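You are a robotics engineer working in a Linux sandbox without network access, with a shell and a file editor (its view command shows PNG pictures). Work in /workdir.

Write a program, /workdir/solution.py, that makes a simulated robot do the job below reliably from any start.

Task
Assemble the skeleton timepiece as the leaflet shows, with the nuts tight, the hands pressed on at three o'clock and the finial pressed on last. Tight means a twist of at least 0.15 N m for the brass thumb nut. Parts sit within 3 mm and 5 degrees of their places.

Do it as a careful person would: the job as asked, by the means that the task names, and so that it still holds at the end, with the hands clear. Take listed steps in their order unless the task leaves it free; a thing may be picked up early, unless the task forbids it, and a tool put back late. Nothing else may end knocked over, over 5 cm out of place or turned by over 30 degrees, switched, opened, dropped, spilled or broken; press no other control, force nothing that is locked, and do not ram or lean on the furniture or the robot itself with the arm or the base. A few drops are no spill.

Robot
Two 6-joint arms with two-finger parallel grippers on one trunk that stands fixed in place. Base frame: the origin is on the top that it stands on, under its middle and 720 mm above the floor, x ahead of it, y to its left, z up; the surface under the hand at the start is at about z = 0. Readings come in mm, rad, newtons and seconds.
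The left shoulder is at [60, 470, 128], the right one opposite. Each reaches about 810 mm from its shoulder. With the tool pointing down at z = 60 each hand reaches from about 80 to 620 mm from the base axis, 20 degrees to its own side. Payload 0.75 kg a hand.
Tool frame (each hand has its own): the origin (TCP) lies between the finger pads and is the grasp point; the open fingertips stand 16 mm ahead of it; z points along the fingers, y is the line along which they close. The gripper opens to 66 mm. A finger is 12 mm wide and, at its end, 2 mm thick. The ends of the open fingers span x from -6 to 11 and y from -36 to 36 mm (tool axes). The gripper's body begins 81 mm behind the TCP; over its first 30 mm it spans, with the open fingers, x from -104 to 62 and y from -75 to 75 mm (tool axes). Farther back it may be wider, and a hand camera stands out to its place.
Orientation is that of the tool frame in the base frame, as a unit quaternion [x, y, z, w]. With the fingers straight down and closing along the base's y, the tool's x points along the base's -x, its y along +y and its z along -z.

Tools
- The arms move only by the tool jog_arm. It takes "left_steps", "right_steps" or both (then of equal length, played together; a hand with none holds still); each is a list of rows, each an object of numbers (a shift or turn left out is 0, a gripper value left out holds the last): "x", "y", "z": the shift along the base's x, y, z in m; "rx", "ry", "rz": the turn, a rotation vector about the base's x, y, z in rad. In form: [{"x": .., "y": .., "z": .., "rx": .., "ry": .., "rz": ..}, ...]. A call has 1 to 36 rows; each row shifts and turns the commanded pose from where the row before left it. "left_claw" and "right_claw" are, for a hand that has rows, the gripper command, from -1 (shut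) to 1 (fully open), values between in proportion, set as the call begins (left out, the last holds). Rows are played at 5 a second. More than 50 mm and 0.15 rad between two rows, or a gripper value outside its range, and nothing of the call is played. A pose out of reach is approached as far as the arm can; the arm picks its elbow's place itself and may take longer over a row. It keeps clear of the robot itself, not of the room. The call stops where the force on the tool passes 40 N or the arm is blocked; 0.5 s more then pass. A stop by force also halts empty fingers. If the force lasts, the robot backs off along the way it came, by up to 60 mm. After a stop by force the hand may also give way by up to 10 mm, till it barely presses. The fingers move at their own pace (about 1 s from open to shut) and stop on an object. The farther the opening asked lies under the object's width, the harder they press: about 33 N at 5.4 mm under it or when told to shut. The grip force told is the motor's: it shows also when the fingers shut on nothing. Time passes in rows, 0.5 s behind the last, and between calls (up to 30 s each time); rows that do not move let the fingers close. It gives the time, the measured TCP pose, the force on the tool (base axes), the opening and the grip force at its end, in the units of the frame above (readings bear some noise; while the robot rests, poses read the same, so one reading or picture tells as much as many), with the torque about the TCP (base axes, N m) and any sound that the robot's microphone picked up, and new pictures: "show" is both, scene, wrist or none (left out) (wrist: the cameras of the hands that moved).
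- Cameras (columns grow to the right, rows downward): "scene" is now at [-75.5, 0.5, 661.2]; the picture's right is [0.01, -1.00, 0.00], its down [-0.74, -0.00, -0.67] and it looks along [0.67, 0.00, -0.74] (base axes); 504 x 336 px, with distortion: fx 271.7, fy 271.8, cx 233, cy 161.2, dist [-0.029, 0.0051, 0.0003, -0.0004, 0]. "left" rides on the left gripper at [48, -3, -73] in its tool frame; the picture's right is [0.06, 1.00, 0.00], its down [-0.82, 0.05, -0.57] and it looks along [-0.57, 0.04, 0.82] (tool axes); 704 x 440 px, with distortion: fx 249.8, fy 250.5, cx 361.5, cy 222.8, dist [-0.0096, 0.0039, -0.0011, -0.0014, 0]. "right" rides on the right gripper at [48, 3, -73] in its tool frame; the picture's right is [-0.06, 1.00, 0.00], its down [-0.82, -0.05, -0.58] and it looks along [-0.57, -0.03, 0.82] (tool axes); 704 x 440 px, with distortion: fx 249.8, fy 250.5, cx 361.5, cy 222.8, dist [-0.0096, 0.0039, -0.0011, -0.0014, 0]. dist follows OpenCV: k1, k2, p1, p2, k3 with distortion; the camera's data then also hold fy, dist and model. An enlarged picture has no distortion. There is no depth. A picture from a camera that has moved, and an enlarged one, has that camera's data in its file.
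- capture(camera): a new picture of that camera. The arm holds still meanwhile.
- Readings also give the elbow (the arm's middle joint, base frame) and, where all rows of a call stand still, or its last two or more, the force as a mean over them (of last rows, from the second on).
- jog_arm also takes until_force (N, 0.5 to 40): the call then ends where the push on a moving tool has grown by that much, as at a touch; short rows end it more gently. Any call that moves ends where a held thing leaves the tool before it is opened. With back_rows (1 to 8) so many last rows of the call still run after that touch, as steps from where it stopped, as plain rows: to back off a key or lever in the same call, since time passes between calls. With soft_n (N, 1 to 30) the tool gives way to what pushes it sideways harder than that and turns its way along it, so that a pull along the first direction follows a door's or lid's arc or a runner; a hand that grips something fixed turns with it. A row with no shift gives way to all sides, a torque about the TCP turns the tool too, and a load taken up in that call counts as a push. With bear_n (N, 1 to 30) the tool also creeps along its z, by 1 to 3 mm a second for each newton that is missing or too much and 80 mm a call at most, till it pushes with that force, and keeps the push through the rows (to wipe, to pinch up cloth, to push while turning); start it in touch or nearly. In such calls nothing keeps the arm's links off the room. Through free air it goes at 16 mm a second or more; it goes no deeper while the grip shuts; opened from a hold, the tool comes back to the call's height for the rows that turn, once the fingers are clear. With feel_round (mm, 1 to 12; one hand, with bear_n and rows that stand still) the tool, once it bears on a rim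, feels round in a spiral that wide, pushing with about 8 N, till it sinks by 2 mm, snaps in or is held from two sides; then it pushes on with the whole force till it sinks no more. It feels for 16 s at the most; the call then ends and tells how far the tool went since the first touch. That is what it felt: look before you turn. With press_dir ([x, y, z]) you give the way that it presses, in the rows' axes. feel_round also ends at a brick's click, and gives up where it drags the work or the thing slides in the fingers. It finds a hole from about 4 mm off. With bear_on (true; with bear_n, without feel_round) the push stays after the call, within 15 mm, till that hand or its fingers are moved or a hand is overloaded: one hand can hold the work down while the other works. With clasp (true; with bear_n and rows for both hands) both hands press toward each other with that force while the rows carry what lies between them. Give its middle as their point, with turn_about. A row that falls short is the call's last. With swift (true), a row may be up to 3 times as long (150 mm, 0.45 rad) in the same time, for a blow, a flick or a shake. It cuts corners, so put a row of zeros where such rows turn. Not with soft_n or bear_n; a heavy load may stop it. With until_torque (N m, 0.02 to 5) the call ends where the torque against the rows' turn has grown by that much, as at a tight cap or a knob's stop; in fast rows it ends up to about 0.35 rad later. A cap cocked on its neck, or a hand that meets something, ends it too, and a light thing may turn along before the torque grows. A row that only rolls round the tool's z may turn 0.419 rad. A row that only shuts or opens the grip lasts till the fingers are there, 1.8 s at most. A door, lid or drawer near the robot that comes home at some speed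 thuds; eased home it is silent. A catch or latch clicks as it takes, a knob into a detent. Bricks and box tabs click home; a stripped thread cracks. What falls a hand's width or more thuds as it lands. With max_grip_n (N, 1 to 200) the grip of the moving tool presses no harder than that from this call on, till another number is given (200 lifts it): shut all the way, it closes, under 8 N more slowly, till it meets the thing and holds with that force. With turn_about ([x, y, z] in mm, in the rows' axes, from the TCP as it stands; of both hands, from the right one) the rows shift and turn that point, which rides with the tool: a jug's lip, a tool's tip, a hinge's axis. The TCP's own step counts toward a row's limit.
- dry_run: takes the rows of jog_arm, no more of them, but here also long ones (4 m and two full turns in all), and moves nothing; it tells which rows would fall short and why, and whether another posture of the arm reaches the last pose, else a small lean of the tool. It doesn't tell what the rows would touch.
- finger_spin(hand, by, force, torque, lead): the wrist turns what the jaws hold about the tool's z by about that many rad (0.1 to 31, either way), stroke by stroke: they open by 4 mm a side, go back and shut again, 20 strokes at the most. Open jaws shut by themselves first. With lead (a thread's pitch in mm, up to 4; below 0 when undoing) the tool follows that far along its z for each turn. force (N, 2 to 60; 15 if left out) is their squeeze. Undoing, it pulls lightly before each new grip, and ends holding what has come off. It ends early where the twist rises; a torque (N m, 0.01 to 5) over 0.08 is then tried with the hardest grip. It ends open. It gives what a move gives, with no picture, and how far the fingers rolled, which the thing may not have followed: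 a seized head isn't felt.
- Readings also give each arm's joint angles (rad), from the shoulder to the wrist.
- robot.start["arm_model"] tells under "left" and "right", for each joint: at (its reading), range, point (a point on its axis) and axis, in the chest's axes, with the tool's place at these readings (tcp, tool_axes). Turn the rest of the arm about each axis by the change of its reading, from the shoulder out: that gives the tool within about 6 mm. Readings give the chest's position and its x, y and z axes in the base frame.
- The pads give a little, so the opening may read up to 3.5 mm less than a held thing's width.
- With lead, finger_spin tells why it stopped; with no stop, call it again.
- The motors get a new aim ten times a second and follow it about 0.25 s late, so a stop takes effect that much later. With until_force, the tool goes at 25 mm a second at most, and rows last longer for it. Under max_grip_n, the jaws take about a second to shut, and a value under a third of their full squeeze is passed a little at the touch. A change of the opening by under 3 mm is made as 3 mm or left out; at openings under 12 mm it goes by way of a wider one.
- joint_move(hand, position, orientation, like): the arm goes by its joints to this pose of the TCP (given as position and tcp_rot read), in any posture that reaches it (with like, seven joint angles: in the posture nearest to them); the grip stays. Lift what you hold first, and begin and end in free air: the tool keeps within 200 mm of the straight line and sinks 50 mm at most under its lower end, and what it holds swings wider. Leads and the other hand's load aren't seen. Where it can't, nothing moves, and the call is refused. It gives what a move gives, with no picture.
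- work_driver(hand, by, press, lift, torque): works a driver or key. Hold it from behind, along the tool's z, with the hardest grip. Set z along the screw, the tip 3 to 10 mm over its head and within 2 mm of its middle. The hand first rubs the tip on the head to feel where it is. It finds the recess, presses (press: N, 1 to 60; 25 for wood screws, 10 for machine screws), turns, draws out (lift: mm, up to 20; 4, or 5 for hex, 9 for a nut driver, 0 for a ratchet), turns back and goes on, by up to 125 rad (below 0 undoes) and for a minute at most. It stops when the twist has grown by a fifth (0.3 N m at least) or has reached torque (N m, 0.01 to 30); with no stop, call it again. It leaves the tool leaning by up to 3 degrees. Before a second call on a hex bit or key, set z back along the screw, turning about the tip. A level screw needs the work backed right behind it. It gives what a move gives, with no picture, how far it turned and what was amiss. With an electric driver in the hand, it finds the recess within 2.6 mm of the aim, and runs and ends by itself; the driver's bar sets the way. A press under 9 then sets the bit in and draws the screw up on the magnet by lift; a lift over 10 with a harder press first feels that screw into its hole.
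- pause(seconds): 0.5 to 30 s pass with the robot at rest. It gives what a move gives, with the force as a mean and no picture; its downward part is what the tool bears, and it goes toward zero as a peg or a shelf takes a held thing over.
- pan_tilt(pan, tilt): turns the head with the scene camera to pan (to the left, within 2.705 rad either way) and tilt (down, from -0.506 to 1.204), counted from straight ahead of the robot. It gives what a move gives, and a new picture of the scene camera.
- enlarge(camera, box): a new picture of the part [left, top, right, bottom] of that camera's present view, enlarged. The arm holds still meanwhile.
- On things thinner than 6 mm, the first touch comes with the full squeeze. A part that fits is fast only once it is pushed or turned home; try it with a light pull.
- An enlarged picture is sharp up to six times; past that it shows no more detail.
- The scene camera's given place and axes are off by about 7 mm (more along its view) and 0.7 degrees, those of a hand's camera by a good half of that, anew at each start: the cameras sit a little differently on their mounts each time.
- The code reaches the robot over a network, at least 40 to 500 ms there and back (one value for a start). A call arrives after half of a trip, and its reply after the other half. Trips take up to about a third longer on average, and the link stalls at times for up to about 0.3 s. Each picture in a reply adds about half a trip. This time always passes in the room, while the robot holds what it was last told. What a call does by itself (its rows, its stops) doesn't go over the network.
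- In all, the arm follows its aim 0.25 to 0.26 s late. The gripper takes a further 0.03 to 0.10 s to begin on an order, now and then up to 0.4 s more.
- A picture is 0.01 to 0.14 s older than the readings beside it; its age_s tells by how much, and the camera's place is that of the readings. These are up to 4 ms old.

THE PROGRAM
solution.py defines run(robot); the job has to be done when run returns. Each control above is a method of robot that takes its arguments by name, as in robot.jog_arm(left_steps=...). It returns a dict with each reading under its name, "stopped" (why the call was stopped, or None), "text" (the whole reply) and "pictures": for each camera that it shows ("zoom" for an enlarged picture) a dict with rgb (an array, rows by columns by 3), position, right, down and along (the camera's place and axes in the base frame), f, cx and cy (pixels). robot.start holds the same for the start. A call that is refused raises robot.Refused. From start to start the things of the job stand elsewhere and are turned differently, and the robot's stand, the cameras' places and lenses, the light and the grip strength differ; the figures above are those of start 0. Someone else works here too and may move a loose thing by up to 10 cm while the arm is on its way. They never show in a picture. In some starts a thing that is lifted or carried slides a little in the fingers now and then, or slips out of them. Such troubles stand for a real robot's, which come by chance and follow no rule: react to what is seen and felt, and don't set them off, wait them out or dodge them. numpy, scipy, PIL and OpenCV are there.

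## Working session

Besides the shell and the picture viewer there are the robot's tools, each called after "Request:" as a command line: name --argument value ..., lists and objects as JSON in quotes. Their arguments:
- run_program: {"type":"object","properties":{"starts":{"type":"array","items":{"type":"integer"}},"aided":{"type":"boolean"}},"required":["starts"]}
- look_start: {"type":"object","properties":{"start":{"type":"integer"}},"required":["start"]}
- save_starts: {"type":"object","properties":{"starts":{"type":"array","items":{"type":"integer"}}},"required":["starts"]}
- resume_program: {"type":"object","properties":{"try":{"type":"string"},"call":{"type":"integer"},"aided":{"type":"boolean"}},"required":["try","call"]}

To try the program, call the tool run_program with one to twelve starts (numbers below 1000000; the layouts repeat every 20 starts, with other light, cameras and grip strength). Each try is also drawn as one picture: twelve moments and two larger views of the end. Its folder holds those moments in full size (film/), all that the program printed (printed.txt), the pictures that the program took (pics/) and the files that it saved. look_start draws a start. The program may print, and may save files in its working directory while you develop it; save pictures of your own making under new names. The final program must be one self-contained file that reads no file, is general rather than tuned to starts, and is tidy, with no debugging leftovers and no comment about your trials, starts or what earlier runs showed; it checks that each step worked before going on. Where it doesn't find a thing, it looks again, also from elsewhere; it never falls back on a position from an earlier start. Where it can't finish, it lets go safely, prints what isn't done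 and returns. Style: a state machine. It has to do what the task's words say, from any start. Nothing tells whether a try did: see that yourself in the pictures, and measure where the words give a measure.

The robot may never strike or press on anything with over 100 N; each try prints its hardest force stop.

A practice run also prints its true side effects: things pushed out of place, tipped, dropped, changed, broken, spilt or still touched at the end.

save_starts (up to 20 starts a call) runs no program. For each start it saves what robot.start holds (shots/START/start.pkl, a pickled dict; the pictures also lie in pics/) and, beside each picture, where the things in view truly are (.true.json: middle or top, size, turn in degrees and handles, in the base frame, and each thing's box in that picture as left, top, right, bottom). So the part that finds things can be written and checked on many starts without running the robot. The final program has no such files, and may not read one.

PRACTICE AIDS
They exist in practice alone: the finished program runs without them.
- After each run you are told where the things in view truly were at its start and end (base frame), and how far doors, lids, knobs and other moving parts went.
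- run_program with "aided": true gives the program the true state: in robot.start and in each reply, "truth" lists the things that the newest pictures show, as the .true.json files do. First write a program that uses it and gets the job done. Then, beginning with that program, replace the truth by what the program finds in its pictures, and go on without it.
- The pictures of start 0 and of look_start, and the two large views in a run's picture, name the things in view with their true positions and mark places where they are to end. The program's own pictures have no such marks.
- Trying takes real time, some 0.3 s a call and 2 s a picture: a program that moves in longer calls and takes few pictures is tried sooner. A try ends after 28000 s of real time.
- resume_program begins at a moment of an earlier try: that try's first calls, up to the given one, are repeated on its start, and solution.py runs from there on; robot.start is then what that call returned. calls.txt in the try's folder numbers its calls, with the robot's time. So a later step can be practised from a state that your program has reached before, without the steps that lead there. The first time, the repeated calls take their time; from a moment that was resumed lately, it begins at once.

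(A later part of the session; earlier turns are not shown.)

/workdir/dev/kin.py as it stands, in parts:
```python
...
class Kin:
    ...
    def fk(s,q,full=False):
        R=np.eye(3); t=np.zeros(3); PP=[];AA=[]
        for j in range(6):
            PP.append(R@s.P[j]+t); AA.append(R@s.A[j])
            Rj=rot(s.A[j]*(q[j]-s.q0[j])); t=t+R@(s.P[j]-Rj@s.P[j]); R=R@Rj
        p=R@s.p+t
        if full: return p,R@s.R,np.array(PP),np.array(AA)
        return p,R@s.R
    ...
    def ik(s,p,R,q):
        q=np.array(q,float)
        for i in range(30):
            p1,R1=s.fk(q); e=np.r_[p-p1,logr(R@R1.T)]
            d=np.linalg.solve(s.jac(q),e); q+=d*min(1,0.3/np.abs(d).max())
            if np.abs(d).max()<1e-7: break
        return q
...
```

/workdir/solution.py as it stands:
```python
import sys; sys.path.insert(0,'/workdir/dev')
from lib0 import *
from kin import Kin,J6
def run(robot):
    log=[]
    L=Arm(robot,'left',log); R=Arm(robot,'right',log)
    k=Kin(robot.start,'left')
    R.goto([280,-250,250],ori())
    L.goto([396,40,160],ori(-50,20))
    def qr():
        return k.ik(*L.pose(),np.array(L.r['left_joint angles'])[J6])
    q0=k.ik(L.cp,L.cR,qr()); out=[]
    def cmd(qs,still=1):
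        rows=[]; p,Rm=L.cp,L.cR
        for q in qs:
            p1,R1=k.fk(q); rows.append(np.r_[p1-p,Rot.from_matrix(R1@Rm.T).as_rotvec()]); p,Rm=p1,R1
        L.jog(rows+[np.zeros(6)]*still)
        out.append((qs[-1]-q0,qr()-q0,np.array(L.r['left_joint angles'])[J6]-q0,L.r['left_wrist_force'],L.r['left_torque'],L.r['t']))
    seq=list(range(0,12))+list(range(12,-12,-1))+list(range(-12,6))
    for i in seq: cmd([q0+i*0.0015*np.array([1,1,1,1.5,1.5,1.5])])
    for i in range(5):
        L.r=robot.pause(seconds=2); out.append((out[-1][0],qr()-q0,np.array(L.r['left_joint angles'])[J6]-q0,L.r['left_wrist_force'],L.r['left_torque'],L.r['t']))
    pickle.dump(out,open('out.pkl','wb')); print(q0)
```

```bash
cd /workdir
mkdir -p src; cat > src/a_geometry.py <<'E'
"""Assembles the skeleton timepiece with two arms and their hand cameras.

Lengths are in mm and angles in rad; a pose is a 4 x 4 matrix in the base frame.
The program is a state machine (class Job, at the end of the file).
"""
import cv2
import numpy as np
from scipy.spatial.transform import Rotation

rad = np.radians
EX, EY, EZ = np.eye(3)


# ---------------------------------------------------------------- geometry

def unit(v):
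    v = np.asarray(v, float)
    return v / np.maximum(np.linalg.norm(v, axis=-1, keepdims=True), 1e-12)


def cross(a, b):
    a, b = np.asarray(a, float), np.asarray(b, float)
    return a[..., [1, 2, 0]] * b[..., [2, 0, 1]] - a[..., [2, 0, 1]] * b[..., [1, 2, 0]]


def rot(v):
    return cv2.Rodrigues(np.asarray(v, float))[0]


def rotvec(R):
    return Rotation.from_matrix(R[:3, :3]).as_rotvec()


def pose(p=(0, 0, 0), R=None):
    T = np.eye(4)
    T[:3, 3] = p
    if R is not None:
        T[:3, :3] = R
    return T


def turn(v):
    return pose(R=rot(v))


def inv(T):
    return pose(-T[:3, :3].T @ T[:3, 3], T[:3, :3].T)


def apply(T, X):
    return np.asarray(X, float) @ T[:3, :3].T + T[:3, 3]


def square_up(M):
    u, _, v = np.linalg.svd(np.asarray(M, float))
    return u @ v


def wrap(a):
    return (a + np.pi) % (2 * np.pi) - np.pi


def angle(a, b):
    return float(np.arccos(np.clip(unit(a) @ unit(b), -1, 1)))


def heading(v):
    return float(np.arctan2(v[1], v[0]))


def swing(a, b):
    """The shortest rotation that takes direction a to direction b."""
    axis = cross(a, b)
    if np.linalg.norm(axis) < 1e-9:
        axis = cross(a, EX if abs(unit(a)[0]) < 0.9 else EY)
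    return rot(unit(axis) * angle(a, b))


def moved(T, twist, pivot):
    """T turned about a pivot by twist[:3], then shifted by twist[3:]."""
    R = rot(twist[:3])
    return pose(R @ (T[:3, 3] - pivot) + pivot + twist[3:], R @ T[:3, :3])


def ring(r, z, n, phase=0.0):
    a = (np.arange(n) + phase) * 2 * np.pi / n
    return np.c_[r * np.cos(a), r * np.sin(a), np.full(n, float(z))]


E
cat > src/b_shapes.py <<'E'
# ------------------------------------------------------------------ shapes
# A shape is a list of solids. Each solid tells where its edges lie as seen from
# an eye (points and tangents), which points it hides, and how to paint it.

class Round:
    """A cylinder or cone on the z axis through `at`, with or without a bore."""

    def __init__(self, colour, z0, z1, r0, r1=None, bore=0.0, edges="tbwi", at=(0, 0)):
        self.colour, self.z0, self.z1, self.bore, self.use = colour, z0, z1, bore, edges
        self.r0, self.r1 = r0, r0 if r1 is None else r1
        self.at = np.array([at[0], at[1], 0.0])

    def edges(self, eye):
        """The edges named in `use`: top rim, bottom rim, wall outline, inner rims."""
        eye = eye - self.at
        circles = [(self.r1, self.z1)] * ("t" in self.use) + [(self.r0, self.z0)] * ("b" in self.use)
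        if self.bore and "i" in self.use:
            circles += [(self.bore, self.z1 if eye[2] > self.z0 else self.z0)]
        found = []
        for r, z in circles:
            X = ring(r, z, int(np.clip(3 * r + 16, 16, 64)), 0.3)
            found.append((X + self.at, unit(cross(EZ, X))))
        slope = (self.r1 - self.r0) / (self.z1 - self.z0)
        cosine = (self.r0 + slope * (eye[2] - self.z0)) / max(np.hypot(eye[0], eye[1]), 1e-6)
        if "w" in self.use and abs(cosine) < 0.98:
            n = int(np.clip((self.z1 - self.z0) / 1.5, 2, 14))
            s = (np.arange(n)[:, None] + 0.5) / n
            for side in (-1, 1):
                a = heading(eye) + side * np.arccos(cosine)
                out = np.array([np.cos(a), np.sin(a), 0])
                A, B = out * self.r0 + EZ * self.z0, out * self.r1 + EZ * self.z1
                found.append((A + s * (B - A) + self.at, np.tile(side * unit(B - A), (n, 1))))
        return found

    def hides(self, X, eye, margin):
        X, d = X - self.at, eye - X
        dz = np.where(np.abs(d[:, 2]) < 1e-6, 1e-6, d[:, 2])
        ta, tb = (self.z0 - margin - X[:, 2]) / dz, (self.z1 + margin - X[:, 2]) / dz
        lo, hi = np.maximum(np.minimum(ta, tb), 0), np.minimum(np.maximum(ta, tb), 1)
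        slope = (self.r1 - self.r0) / (self.z1 - self.z0)
        r, dr = self.r0 + margin + slope * (X[:, 2] - self.z0), slope * dz
        a = d[:, 0] ** 2 + d[:, 1] ** 2 - dr ** 2
        b = X[:, 0] * d[:, 0] + X[:, 1] * d[:, 1] - r * dr
        t = np.stack([lo, hi, np.clip(-b / np.where(a > 1e-9, a, 1e-9), lo, hi)])
        rho = np.hypot(X[:, 0] + t * d[:, 0], X[:, 1] + t * d[:, 1])
        return (lo < hi) & (rho < r + t * dr).any(0) & (rho[:2].max(0) > self.bore - margin)

    def corners(self, n=20):
        return np.vstack([ring(self.r0, self.z0, n), ring(self.r1, self.z1, n)]) + self.at


class Slab:
    """A convex outline (counter-clockwise), drawn out from z0 to z1."""
    bore = 0.0

    def __init__(self, colour, z0, z1, outline, step=1.5):
        self.colour, self.z0, self.z1, self.step = colour, z0, z1, step
        self.outline = np.c_[np.array(outline, float), np.zeros(len(outline))]
        self.sides = np.roll(self.outline, -1, axis=0) - self.outline
        self.normals = unit(cross(self.sides, EZ))

    def edges(self, eye):
        found = []
        for A, side in zip(self.outline, self.sides):
            n = max(1, int(np.linalg.norm(side) / self.step))
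            X = A + side * (np.arange(n)[:, None] + 0.5) / n
            found += [(X + EZ * z, np.tile(unit(side), (n, 1))) for z in (self.z0, self.z1)]
        return found

    def hides(self, X, eye, margin):
        N = np.vstack([self.normals, EZ, -EZ])
        limit = np.r_[(self.normals * self.outline).sum(1), self.z1, -self.z0] + margin
        rate, room = (eye - X) @ N.T, limit - X @ N.T
        t = room / np.where(np.abs(rate) < 1e-9, 1e-9, rate)
        lo, hi = np.where(rate < -1e-9, t, 0).max(1), np.where(rate >= -1e-9, t, 1).min(1)
        return np.maximum(lo, 0) < np.minimum(hi, 1)

    def corners(self, n=0):
        return np.vstack([self.outline + EZ * self.z0, self.outline + EZ * self.z1])


class Marks:
    """Fixed edges that hide nothing, such as the teeth on a wheel's upper face."""
    colour = None

    def __init__(self, X, tangents):
        self.found = [(np.array(X, float), unit(tangents))]

    def edges(self, eye):
        return self.found

    def hides(self, X, eye, margin):
        return np.zeros(len(X), bool)


def teeth(count, z, profile):
    """Marks for `count` teeth; profile lists (radius, part of the pitch) round one tooth."""
    r, a = np.array(profile, float).T
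    a = ((np.arange(count)[:, None] + a) * 2 * np.pi / count).ravel()
    P = np.c_[np.tile(r, count) * np.cos(a), np.tile(r, count) * np.sin(a), np.full(len(a), z)]
    sides = np.roll(P, -1, axis=0) - P
    return Marks(P + sides / 2, sides)


def hidden(solids, T, X, eye, margin):
    """Which of the points X (base frame) the solids at pose T hide from the eye."""
    back = inv(T)
    X, eye = apply(back, X), apply(back, eye)
    mask = np.zeros(len(X), bool)
    for solid in solids:
        mask |= solid.hides(X, eye, margin)
    return mask


def visible_edges(solids, T, eye):
    """Edge points and tangents of a shape, in its own frame, that the eye can see."""
    local = apply(inv(T), eye)
    found = [edge for solid in solids for edge in solid.edges(local)]
    X, tangents = np.vstack([e[0] for e in found]), np.vstack([e[1] for e in found])
    seen = ~hidden(solids, np.eye(4), X, local, -0.06)
    return X[seen], tangents[seen]


E
cat > src/c_picture.py <<'E'
# ---------------------------------------------------------------- pictures

class Picture:
    """A picture with its lens and the best known pose of its camera."""

    def __init__(self, data, camera):
        self.rgb = np.asarray(data["rgb"])
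        self.camera = camera
        self.f = np.array([data["f"], data.get("fy", data["f"])], float)
        self.centre = np.array([data["cx"], data["cy"]], float)
        self.dist = data.get("dist")
        self.size = np.array(self.rgb.shape[1::-1])
        self.blocked = np.zeros(self.rgb.shape[:2], np.uint8)
        self.tone = cv2.GaussianBlur(np.sqrt(self.rgb.astype(np.float32) + 12) * 20, (0, 0), 0.9)
        self.slopes = {}

    @property
    def eye(self):
        return self.camera[:3, 3]

    def project(self, X):
        X = (np.asarray(X, float) - self.eye) @ self.camera[:3, :3]
        depth = np.maximum(X[..., 2], 1.0)
        x, y = X[..., 0] / depth, X[..., 1] / depth
        if self.dist is not None:
            k1, k2, p1, p2 = self.dist[:4]
            r = np.minimum(x * x + y * y, 4.0)
            k = 1 + k1 * r + k2 * r * r
            x, y = x * k + 2 * p1 * x * y + p2 * (r + 2 * x * x), y * k + p1 * (r + 2 * y * y) + 2 * p2 * x * y
        return np.stack([x, y], -1) * self.f + self.centre

    def rays(self, uv):
        xy = (np.atleast_2d(uv).astype(float) - self.centre) / self.f
        if self.dist is not None:
            xy = cv2.undistortPoints(xy[:, None], np.eye(3), np.array(self.dist, float))[:, 0]
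        return unit(np.c_[xy, np.ones(len(xy))] @ self.camera[:3, :3].T)

    def on_level(self, uv, z):
        rays = self.rays(uv)
        return self.eye + rays * ((z - self.eye[2]) / np.minimum(rays[:, 2], -0.05))[:, None]

    def scale(self, point):
        """Pixels per mm at a point."""
        return self.f[0] / max((point - self.eye) @ self.camera[:3, 2], 10.0)

    def shows(self, uv, border=3):
        inside = ((uv > border) & (uv < self.size - 1 - border)).all(-1)
        index = np.clip(np.round(uv), 0, self.size - 1).astype(int)
        return inside & (self.blocked[index[..., 1], index[..., 0]] == 0)

    def block(self, corners):
        """Leaves out the part of the picture that a convex body covers."""
        hull = cv2.convexHull(np.clip(self.project(corners), -2e4, 2e4).astype(np.int32))
        cv2.fillConvexPoly(self.blocked, hull, 1)

    def sample(self, image, uv):
        uv = uv.astype(np.float32)
        return cv2.remap(image, uv[..., 0], uv[..., 1], cv2.INTER_LINEAR, borderMode=cv2.BORDER_REPLICATE)

    def slope(self, step):
        """Edge directions (as doubled angles, saturating with contrast) at 1 / step of the size."""
        if step not in self.slopes:
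            small = cv2.GaussianBlur(self.tone, (0, 0), 0.6 * step)[::step, ::step]
            gx, gy = (cv2.Sobel(small, cv2.CV_32F, i, 1 - i, scale=0.125) for i in (1, 0))
            c, s = (gx * gx - gy * gy).sum(2), 2 * (gx * gy).sum(2)
            power = np.hypot(c, s) + 1e-6
            gain = (self.blocked[::step, ::step] == 0) / (np.sqrt(power) * (np.sqrt(power) + 5))
            self.slopes[step] = np.dstack([c * gain, s * gain]).astype(np.float32)
        return self.slopes[step]

    def nearest_edges(self, uv, normals, reach, contrast=None):
        """For each point, the offset along its normal to the likeliest edge, and that edge's strength."""
        k = np.arange(-reach - 1.5, reach + 1.51, 0.5)
        line = uv[:, None] + k[None, :, None] * normals[:, None]
        side = 1.2 * normals[:, None, ::-1] * [-1, 1]
        before, middle, after = (self.sample(self.tone, line + o * side) for o in (-1, 0, 1))
        profile = (before + middle + after) / 3
        change = profile[:, 2:] - profile[:, :-2]
        g = np.linalg.norm(change, axis=2)
        if contrast is not None:
            signed = np.maximum(np.einsum("nkc,nc->nk", change, contrast), 0)
            g = np.where(contrast.any(1)[:, None], signed, g)
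        askew = np.linalg.norm(after - before, axis=2)[:, 2:-2] / 2.4
        k, inner = k[2:-2], g[:, 1:-1]
        peak = (inner >= g[:, :-2]) & (inner >= g[:, 2:]) & (askew < 0.8 * inner)
        merit = np.where(peak, inner / (inner + 12) * np.exp(-0.5 * (k / (0.7 * reach)) ** 2), 0)
        i, j = np.arange(len(uv)), merit.argmax(1)
        a, b, c = g[i, j], g[i, j + 1], g[i, j + 2]
        offset = k[j] + np.clip(0.25 * (a - c) / np.minimum(a - 2 * b + c, -1e-6), -0.3, 0.3)
        return offset, np.where(merit[i, j] > 0, b, 0)


class Outline:
    """The edges that a shape at pose T should show in one picture."""

    def __init__(self, picture, solids, T, screens=()):
        X, tangents = visible_edges(solids, T, picture.eye)
        X, tangents = apply(T, X), tangents @ T[:3, :3].T
        uv = picture.project(X)
        seen = picture.shows(uv)
        for other, where in screens:
            seen[seen] = ~hidden(other, where, X[seen], picture.eye, 0.8)
        self.X, self.uv = X[seen], uv[seen]
        along = unit(picture.project(self.X + 0.05 * tangents[seen]) - self.uv)
        self.normals = along[:, ::-1] * [-1, 1]
        self.picture = picture

    def best_shift(self, reach, step):
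        """The shift in pixels, within reach, that lays the outline on edges, and how well it does."""
        if len(self.uv) < 8:
            return np.zeros(2), -1.0
        field = self.picture.slope(step)
        n = int(np.ceil(reach / step))
        field = cv2.copyMakeBorder(field, n + 1, n + 1, n + 1, n + 1, cv2.BORDER_CONSTANT)
        doubled = np.c_[self.normals[:, 0] ** 2 - self.normals[:, 1] ** 2, 2 * self.normals.prod(1)].astype(np.float32)
        total = np.zeros((2 * n + 1, 2 * n + 1), np.float32)
        for (u, v), d in zip(np.round(self.uv / step).astype(int) + 1, doubled):
            total += field[v:v + 2 * n + 1, u:u + 2 * n + 1] @ d
        v, u = np.unravel_index(total.argmax(), total.shape)
        return (np.array([u, v]) - n) * float(step), float(total[v, u]) / (len(self.uv) + 10)

    def measure(self, reach, pivot):
        """Offsets to the picture's edges (pixels), their weights, and their rates under a twist."""
        picture = self.picture
        if len(self.uv) == 0:
            return np.zeros(0), np.zeros(0), np.zeros((0, 6))
        offset, strength = picture.nearest_edges(self.uv, self.normals, reach)
        weight = np.where(strength > 2.5, strength / (strength + 6), 0)
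        rate = np.stack([((picture.project(self.X + 0.01 * e) - self.uv) * self.normals).sum(1) * 100
                         for e in (EX, EY, EZ)], 1)
        return offset, weight, np.c_[cross(self.X - pivot, rate), rate]


class Fit:
    """A shape's pose as fitted to edges, the share of its outline that met one, and its information matrix."""

    def __init__(self, T, support, information, pivot, count):
        self.T, self.support, self.information, self.pivot, self.count = T, support, information, pivot, count


def stiffness(turns, shifts, axes=np.eye(3)):
    """The information matrix of a prior with these deviations about and along the given axes."""
    frame = np.kron(np.eye(2), axes)
    return frame @ np.diag(1 / np.r_[np.ones(3) * turns, np.ones(3) * shifts] ** 2) @ frame.T


def fit_edges(pictures, solids, T, centre, prior, reaches, screens=(), expected=None):
    """Refines the pose T of a shape so that its edges lie on those in the pictures.

    `centre` is the point of the shape that it turns about, `prior` holds it near the
    pose `expected`, and `reaches` lists how far edges are sought in each round (pixels).
    """
    expected = T if expected is None else expected
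    for reach in reaches:
        pivot = apply(T, centre)
        measured = [Outline(p, solids, T, screens).measure(reach, pivot) for p in pictures]
        offset, weight, J = (np.concatenate(m) for m in zip(*measured))
        error = np.r_[rotvec(T[:3, :3] @ expected[:3, :3].T), pivot - apply(expected, centre)]
        twist = np.zeros(6)
        for spread in (max(reach / 2, 0.8), max(reach / 4, 0.6), max(reach / 6, 0.5)):
            w = weight / (1 + ((J @ twist - offset) / spread) ** 2) ** 2 / (1 + spread ** 2)
            information = J.T @ (J * w[:, None])
            twist = np.linalg.solve(information + prior, J.T @ (w * offset) - prior @ error)
        T = moved(T, twist, pivot)
    support = ((weight > 0) * np.exp(-0.5 * (J @ twist - offset) ** 2)).sum() / (len(offset) + 5)
    return Fit(T, float(support), information, apply(T, centre), len(offset))


def seek_edges(picture, solids, guesses, centre, prior, reach, screens=(), keep=3, expected=None):
    """Slides each guessed pose across the view by up to `reach` mm, and refines the best few."""
    scale = picture.scale(apply(guesses[0], centre))
    step = int(np.clip(round(0.35 * scale), 1, 4))
    ranked = []
    for T in guesses:
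        shift, merit = Outline(picture, solids, T, screens).best_shift(reach * scale, step)
        point = apply(T, centre)
        ray = picture.rays(picture.project(point) + shift)[0]
        ranked.append((merit, pose(picture.eye + ray * np.linalg.norm(point - picture.eye) - point) @ T))
    ranked.sort(key=lambda item: -item[0])
    reaches = (2 + 1.5 * step, 2 + step, 3, 2, 2)
    fits = [fit_edges([picture], solids, T, centre, prior, reaches, screens, expected) for _, T in ranked[:keep]]
    return max(fits, key=lambda fit: fit.support)


E
cat > dev/build.py <<'E'
import glob,sys
src=''.join(open(f).read() for f in sorted(glob.glob('/workdir/src/*.py')))
open('/workdir/dev/sol.py','w').write(src)
if len(sys.argv)>1: open('/workdir/solution.py','w').write(src)
E
cat > dev/parts0.py <<'E'
import sys; sys.path.insert(0,'/workdir/dev')
from sol import *
import pickle, kin
from scipy.optimize import least_squares
np.set_printoptions(suppress=True,linewidth=170,precision=2)
st=pickle.load(open('/workdir/shots/0/start.pkl','rb'))
CAL={'left':[0.41,0.27,-0.32,-1.59,0.81,1.03,5.76,-3.51,-1.85,-0.04,0.19,0.01],'right':[-1.08,0.1,-0.28,2.47,0.81,-2.03,-1.68,5.46,-0.72,-0.38,0.36,-0.04]}
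MOUNT={'left':pose([47.6,-3.9,-73.2],rot(rad([-28.15,-26.48,83.72]))),'right':pose([48.1,2.8,-72.9],rot(rad([-26.95,-28.55,90.28])))}
def mkpic(e):
    s=e['side']; p=e['pic']; k=kin.Kin(st,s); x=np.array(CAL[s])
    C=pose(p['position'],square_up(np.c_[p['right'],p['down'],p['along']])); T=C@inv(MOUNT[s])
    q=k.ik(T[:3,3],T[:3,:3],np.array(e['read'][s+'_joint angles'])[kin.J6])
    T=pose(*k.fk(q+rad(x[:6]))); return Picture(p,T@pose(x[6:9],None)@pose(MOUNT[s][:3,3],rot(rad(x[9:12]))@MOUNT[s][:3,:3]))
def overlay(pic,solids,T,sc=1,screens=()):
    im=cv2.resize(pic.rgb[:440,:,::-1],None,fx=sc,fy=sc,interpolation=cv2.INTER_CUBIC)
    for p in Outline(pic,solids,T,screens).uv: cv2.circle(im,tuple(np.round(((p+.5)*sc-.5)*4).astype(int)),4,(255,0,255),-1,cv2.LINE_AA,2)
    return im
LOG={e['tag']:e for e in pickle.load(open('/workdir/runs/007_start0/log.pkl','rb'))}
POS=dict(barrel=(544,378,29),center=(367,378,32),third=(466,286,32),fourth=(447,178,32),escape=(366,255,32),anchor=(331,197,32))
if __name__=='__main__':
    tube=[Round('steel',30,44,6,bore=2.6,edges='twi')]
    out={}; ims=[]
    for n,c in POS.items():
        for v in('top','side'):
            pic=mkpic(LOG[n+'_'+v]); R=np.eye(3)
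            if n=='barrel': R=swing(EZ,[0.26,0.2,0.945])
            T=pose(np.array(c)-R@[0,0,22],R)
            G=[moved(T,np.r_[0,0,0,unit(T[:3,3]-pic.eye)*d],T[:3,3]) for d in(-4,0,4)]
            f=seek_edges(pic,tube,G,np.array([0,0,44.]),stiffness(0.15 if n=='barrel' else 0.004,5),7)
            print(n,v,apply(f.T,[0,0,22])-c,f.T[:3,2],round(f.support,2)); out[n,v]=f.T
            if v=='top':
                g=np.arange(-32,32,.16); X=np.stack(np.meshgrid(g,g,indexing='ij'),-1); h=dict(barrel=14,center=18,third=22,fourth=26,escape=30,anchor=30)[n]
                ims.append(pic.sample(pic.rgb,pic.project(apply(f.T,np.dstack([X,X[...,0]*0+h]))))[:,:,::-1])
    pickle.dump(out,open('/workdir/dev/p0.pkl','wb'))
    cv2.imwrite('/workdir/view/m.png',np.vstack([np.hstack(ims[:3]),np.hstack(ims[3:])]))
E
python3 dev/build.py; time python3 dev/parts0.py
```

```text
barrel top [ 0.85  0.97 -6.98] [0.32 0.04 0.95] 0.68
barrel side [-1.57 -2.66  4.34] [0.25 0.22 0.94] 0.21
center top [ 0.98  1.27 -7.16] [ 0. -0.  1.] 0.86
center side [ 6.04  0.36 -1.95] [-0.  0.  1.] 0.88
third top [ 0.96  1.71 -7.28] [-0.  0.  1.] 0.87
third side [ 6.32  0.32 -2.23] [0. 0. 1.] 0.89
fourth top [ 0.77  1.32 -7.24] [ 0. -0.  1.] 0.87
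fourth side [ 5.81  0.16 -2.07] [0. 0. 1.] 0.91
escape top [ 0.91  1.02 -7.46] [-0.  0.  1.] 0.8
escape side [ 6.11  0.09 -2.36] [-0. -0.  1.] 0.92
anchor top [ 0.9  -6.59 -7.25] [-0. -0.  1.] 0.87
anchor side [ 5.78 -7.37 -2.35] [-0.  0.  1.] 0.92
real	0m1.315s
user	0m1.245s
sys	0m0.171s
```

View /workdir/view/m.png

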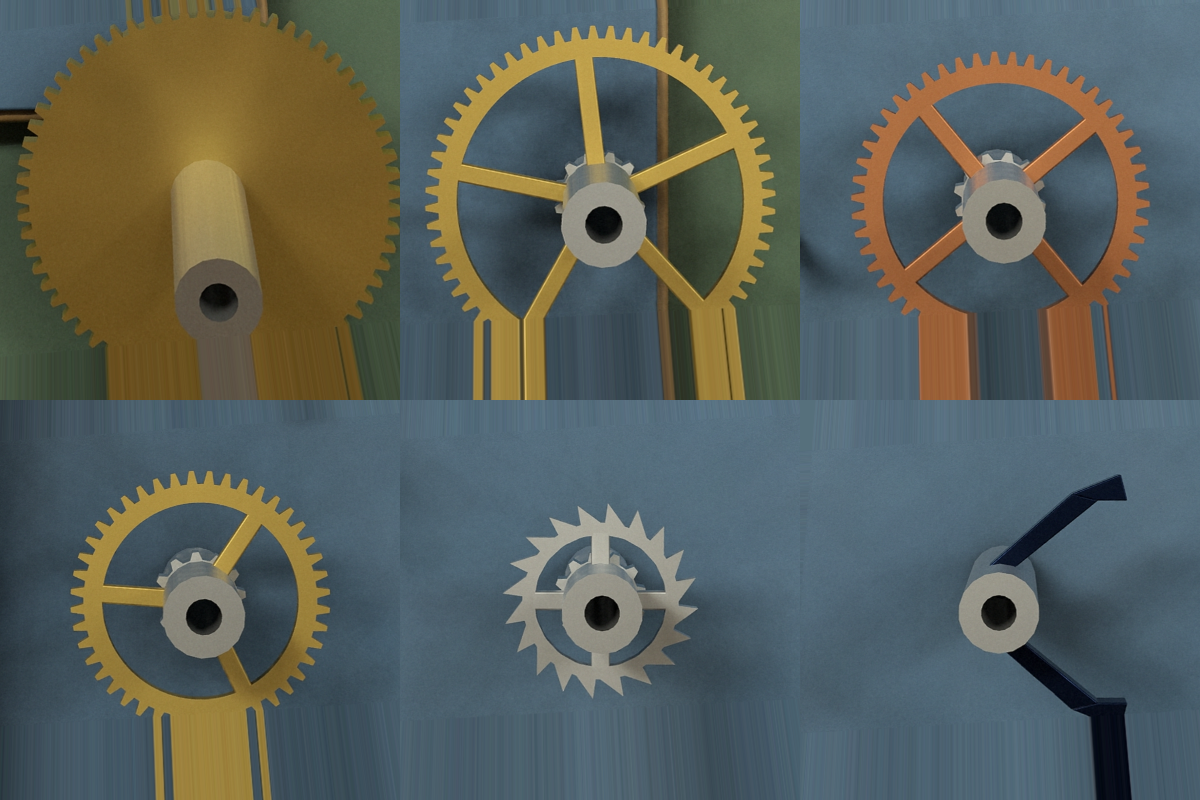

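```bash
cd /workdir; ls -la . src dev runs; wc -l src/*
```

```text
.:
total 48
drwxr-xr-x  9 agent agent 4096 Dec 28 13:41 .
drwxr-xr-x 22 root  root  4096 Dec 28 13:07 ..
drwxr-xr-x  3 agent agent 4096 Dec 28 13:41 dev
drwxr-xr-x  2 agent agent 4096 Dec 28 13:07 pics
drwxr-xr-x 11 agent agent 4096 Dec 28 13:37 runs
drwxr-xr-x 22 agent agent 4096 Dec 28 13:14 shots
-rw-r--r--  1 agent agent 1116 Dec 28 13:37 solution.py
drwxr-xr-x  2 agent agent 4096 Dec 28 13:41 src
drwxr-xr-x  3 agent agent 4096 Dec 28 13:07 start0
drwxr-xr-x  2 agent agent 4096 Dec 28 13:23 view

dev:
total 498736
drwxr-xr-x 3 agent agent      4096 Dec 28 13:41 .
drwxr-xr-x 9 agent agent      4096 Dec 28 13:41 ..
drwxr-xr-x 2 agent agent      4096 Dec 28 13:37 __pycache__
-rw-r--r-- 1 agent agent       199 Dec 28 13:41 build.py
-rw-r--r-- 1 agent agent      1817 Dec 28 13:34 cal1.py
-rw-r--r-- 1 agent agent       754 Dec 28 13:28 geo0.py
-rw-r--r-- 1 agent agent       871 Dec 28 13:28 geo1.py
-rw-r--r-- 1 agent agent 168638344 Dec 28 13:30 geo2.pkl
-rw-r--r-- 1 agent agent      6203 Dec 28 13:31 geo2.py
-rw-r--r-- 1 agent agent 168637571 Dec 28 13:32 geo3.pkl
-rw-r--r-- 1 agent agent      2527 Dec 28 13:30 geo3.py
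-rw-r--r-- 1 agent agent 173316705 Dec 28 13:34 geo4.pkl
-rw-r--r-- 1 agent agent      2061 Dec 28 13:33 geo4.py
-rw-r--r-- 1 agent agent      1777 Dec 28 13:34 kin.py
-rw-r--r-- 1 agent agent      2724 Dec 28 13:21 lib0.py
-rw-r--r-- 1 agent agent       700 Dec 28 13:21 mlog.py
-rw-r--r-- 1 agent agent       625 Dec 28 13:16 mont.py
-rw-r--r-- 1 agent agent      2164 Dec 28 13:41 p0.pkl
-rw-r--r-- 1 agent agent      2429 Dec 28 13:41 parts0.py
-rw-r--r-- 1 agent agent     16961 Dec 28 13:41 sol.py
-rw-r--r-- 1 agent agent       507 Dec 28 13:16 truth.py
-rw-r--r-- 1 agent agent      2294 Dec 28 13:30 vis0.py

runs:
total 44
drwxr-xr-x 11 agent agent 4096 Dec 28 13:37 .
drwxr-xr-x  9 agent agent 4096 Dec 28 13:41 ..
drwxr-xr-x  3 agent agent 4096 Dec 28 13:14 002_start1
drwxr-xr-x  4 agent agent 4096 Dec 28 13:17 003_start0
drwxr-xr-x  4 agent agent 4096 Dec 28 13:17 004_start0
drwxr-xr-x  4 agent agent 4096 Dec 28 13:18 005_start0
drwxr-xr-x  4 agent agent 4096 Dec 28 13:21 006_start0
drwxr-xr-x  4 agent agent 4096 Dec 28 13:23 007_start0
drwxr-xr-x  4 agent agent 4096 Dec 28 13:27 008_start0
drwxr-xr-x  4 agent agent 4096 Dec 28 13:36 009_start0
drwxr-xr-x  4 agent agent 4096 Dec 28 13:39 010_start0

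src:
total 32
drwxr-xr-x 2 agent agent 4096 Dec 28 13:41 .
drwxr-xr-x 9 agent agent 4096 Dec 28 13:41 ..
-rw-r--r-- 1 agent agent 2040 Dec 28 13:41 a_geometry.py
-rw-r--r-- 1 agent agent 5508 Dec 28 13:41 b_shapes.py
-rw-r--r-- 1 agent agent 9413 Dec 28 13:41 c_picture.py
   89 src/a_geometry.py
  123 src/b_shapes.py
  184 src/c_picture.py
  396 total
```

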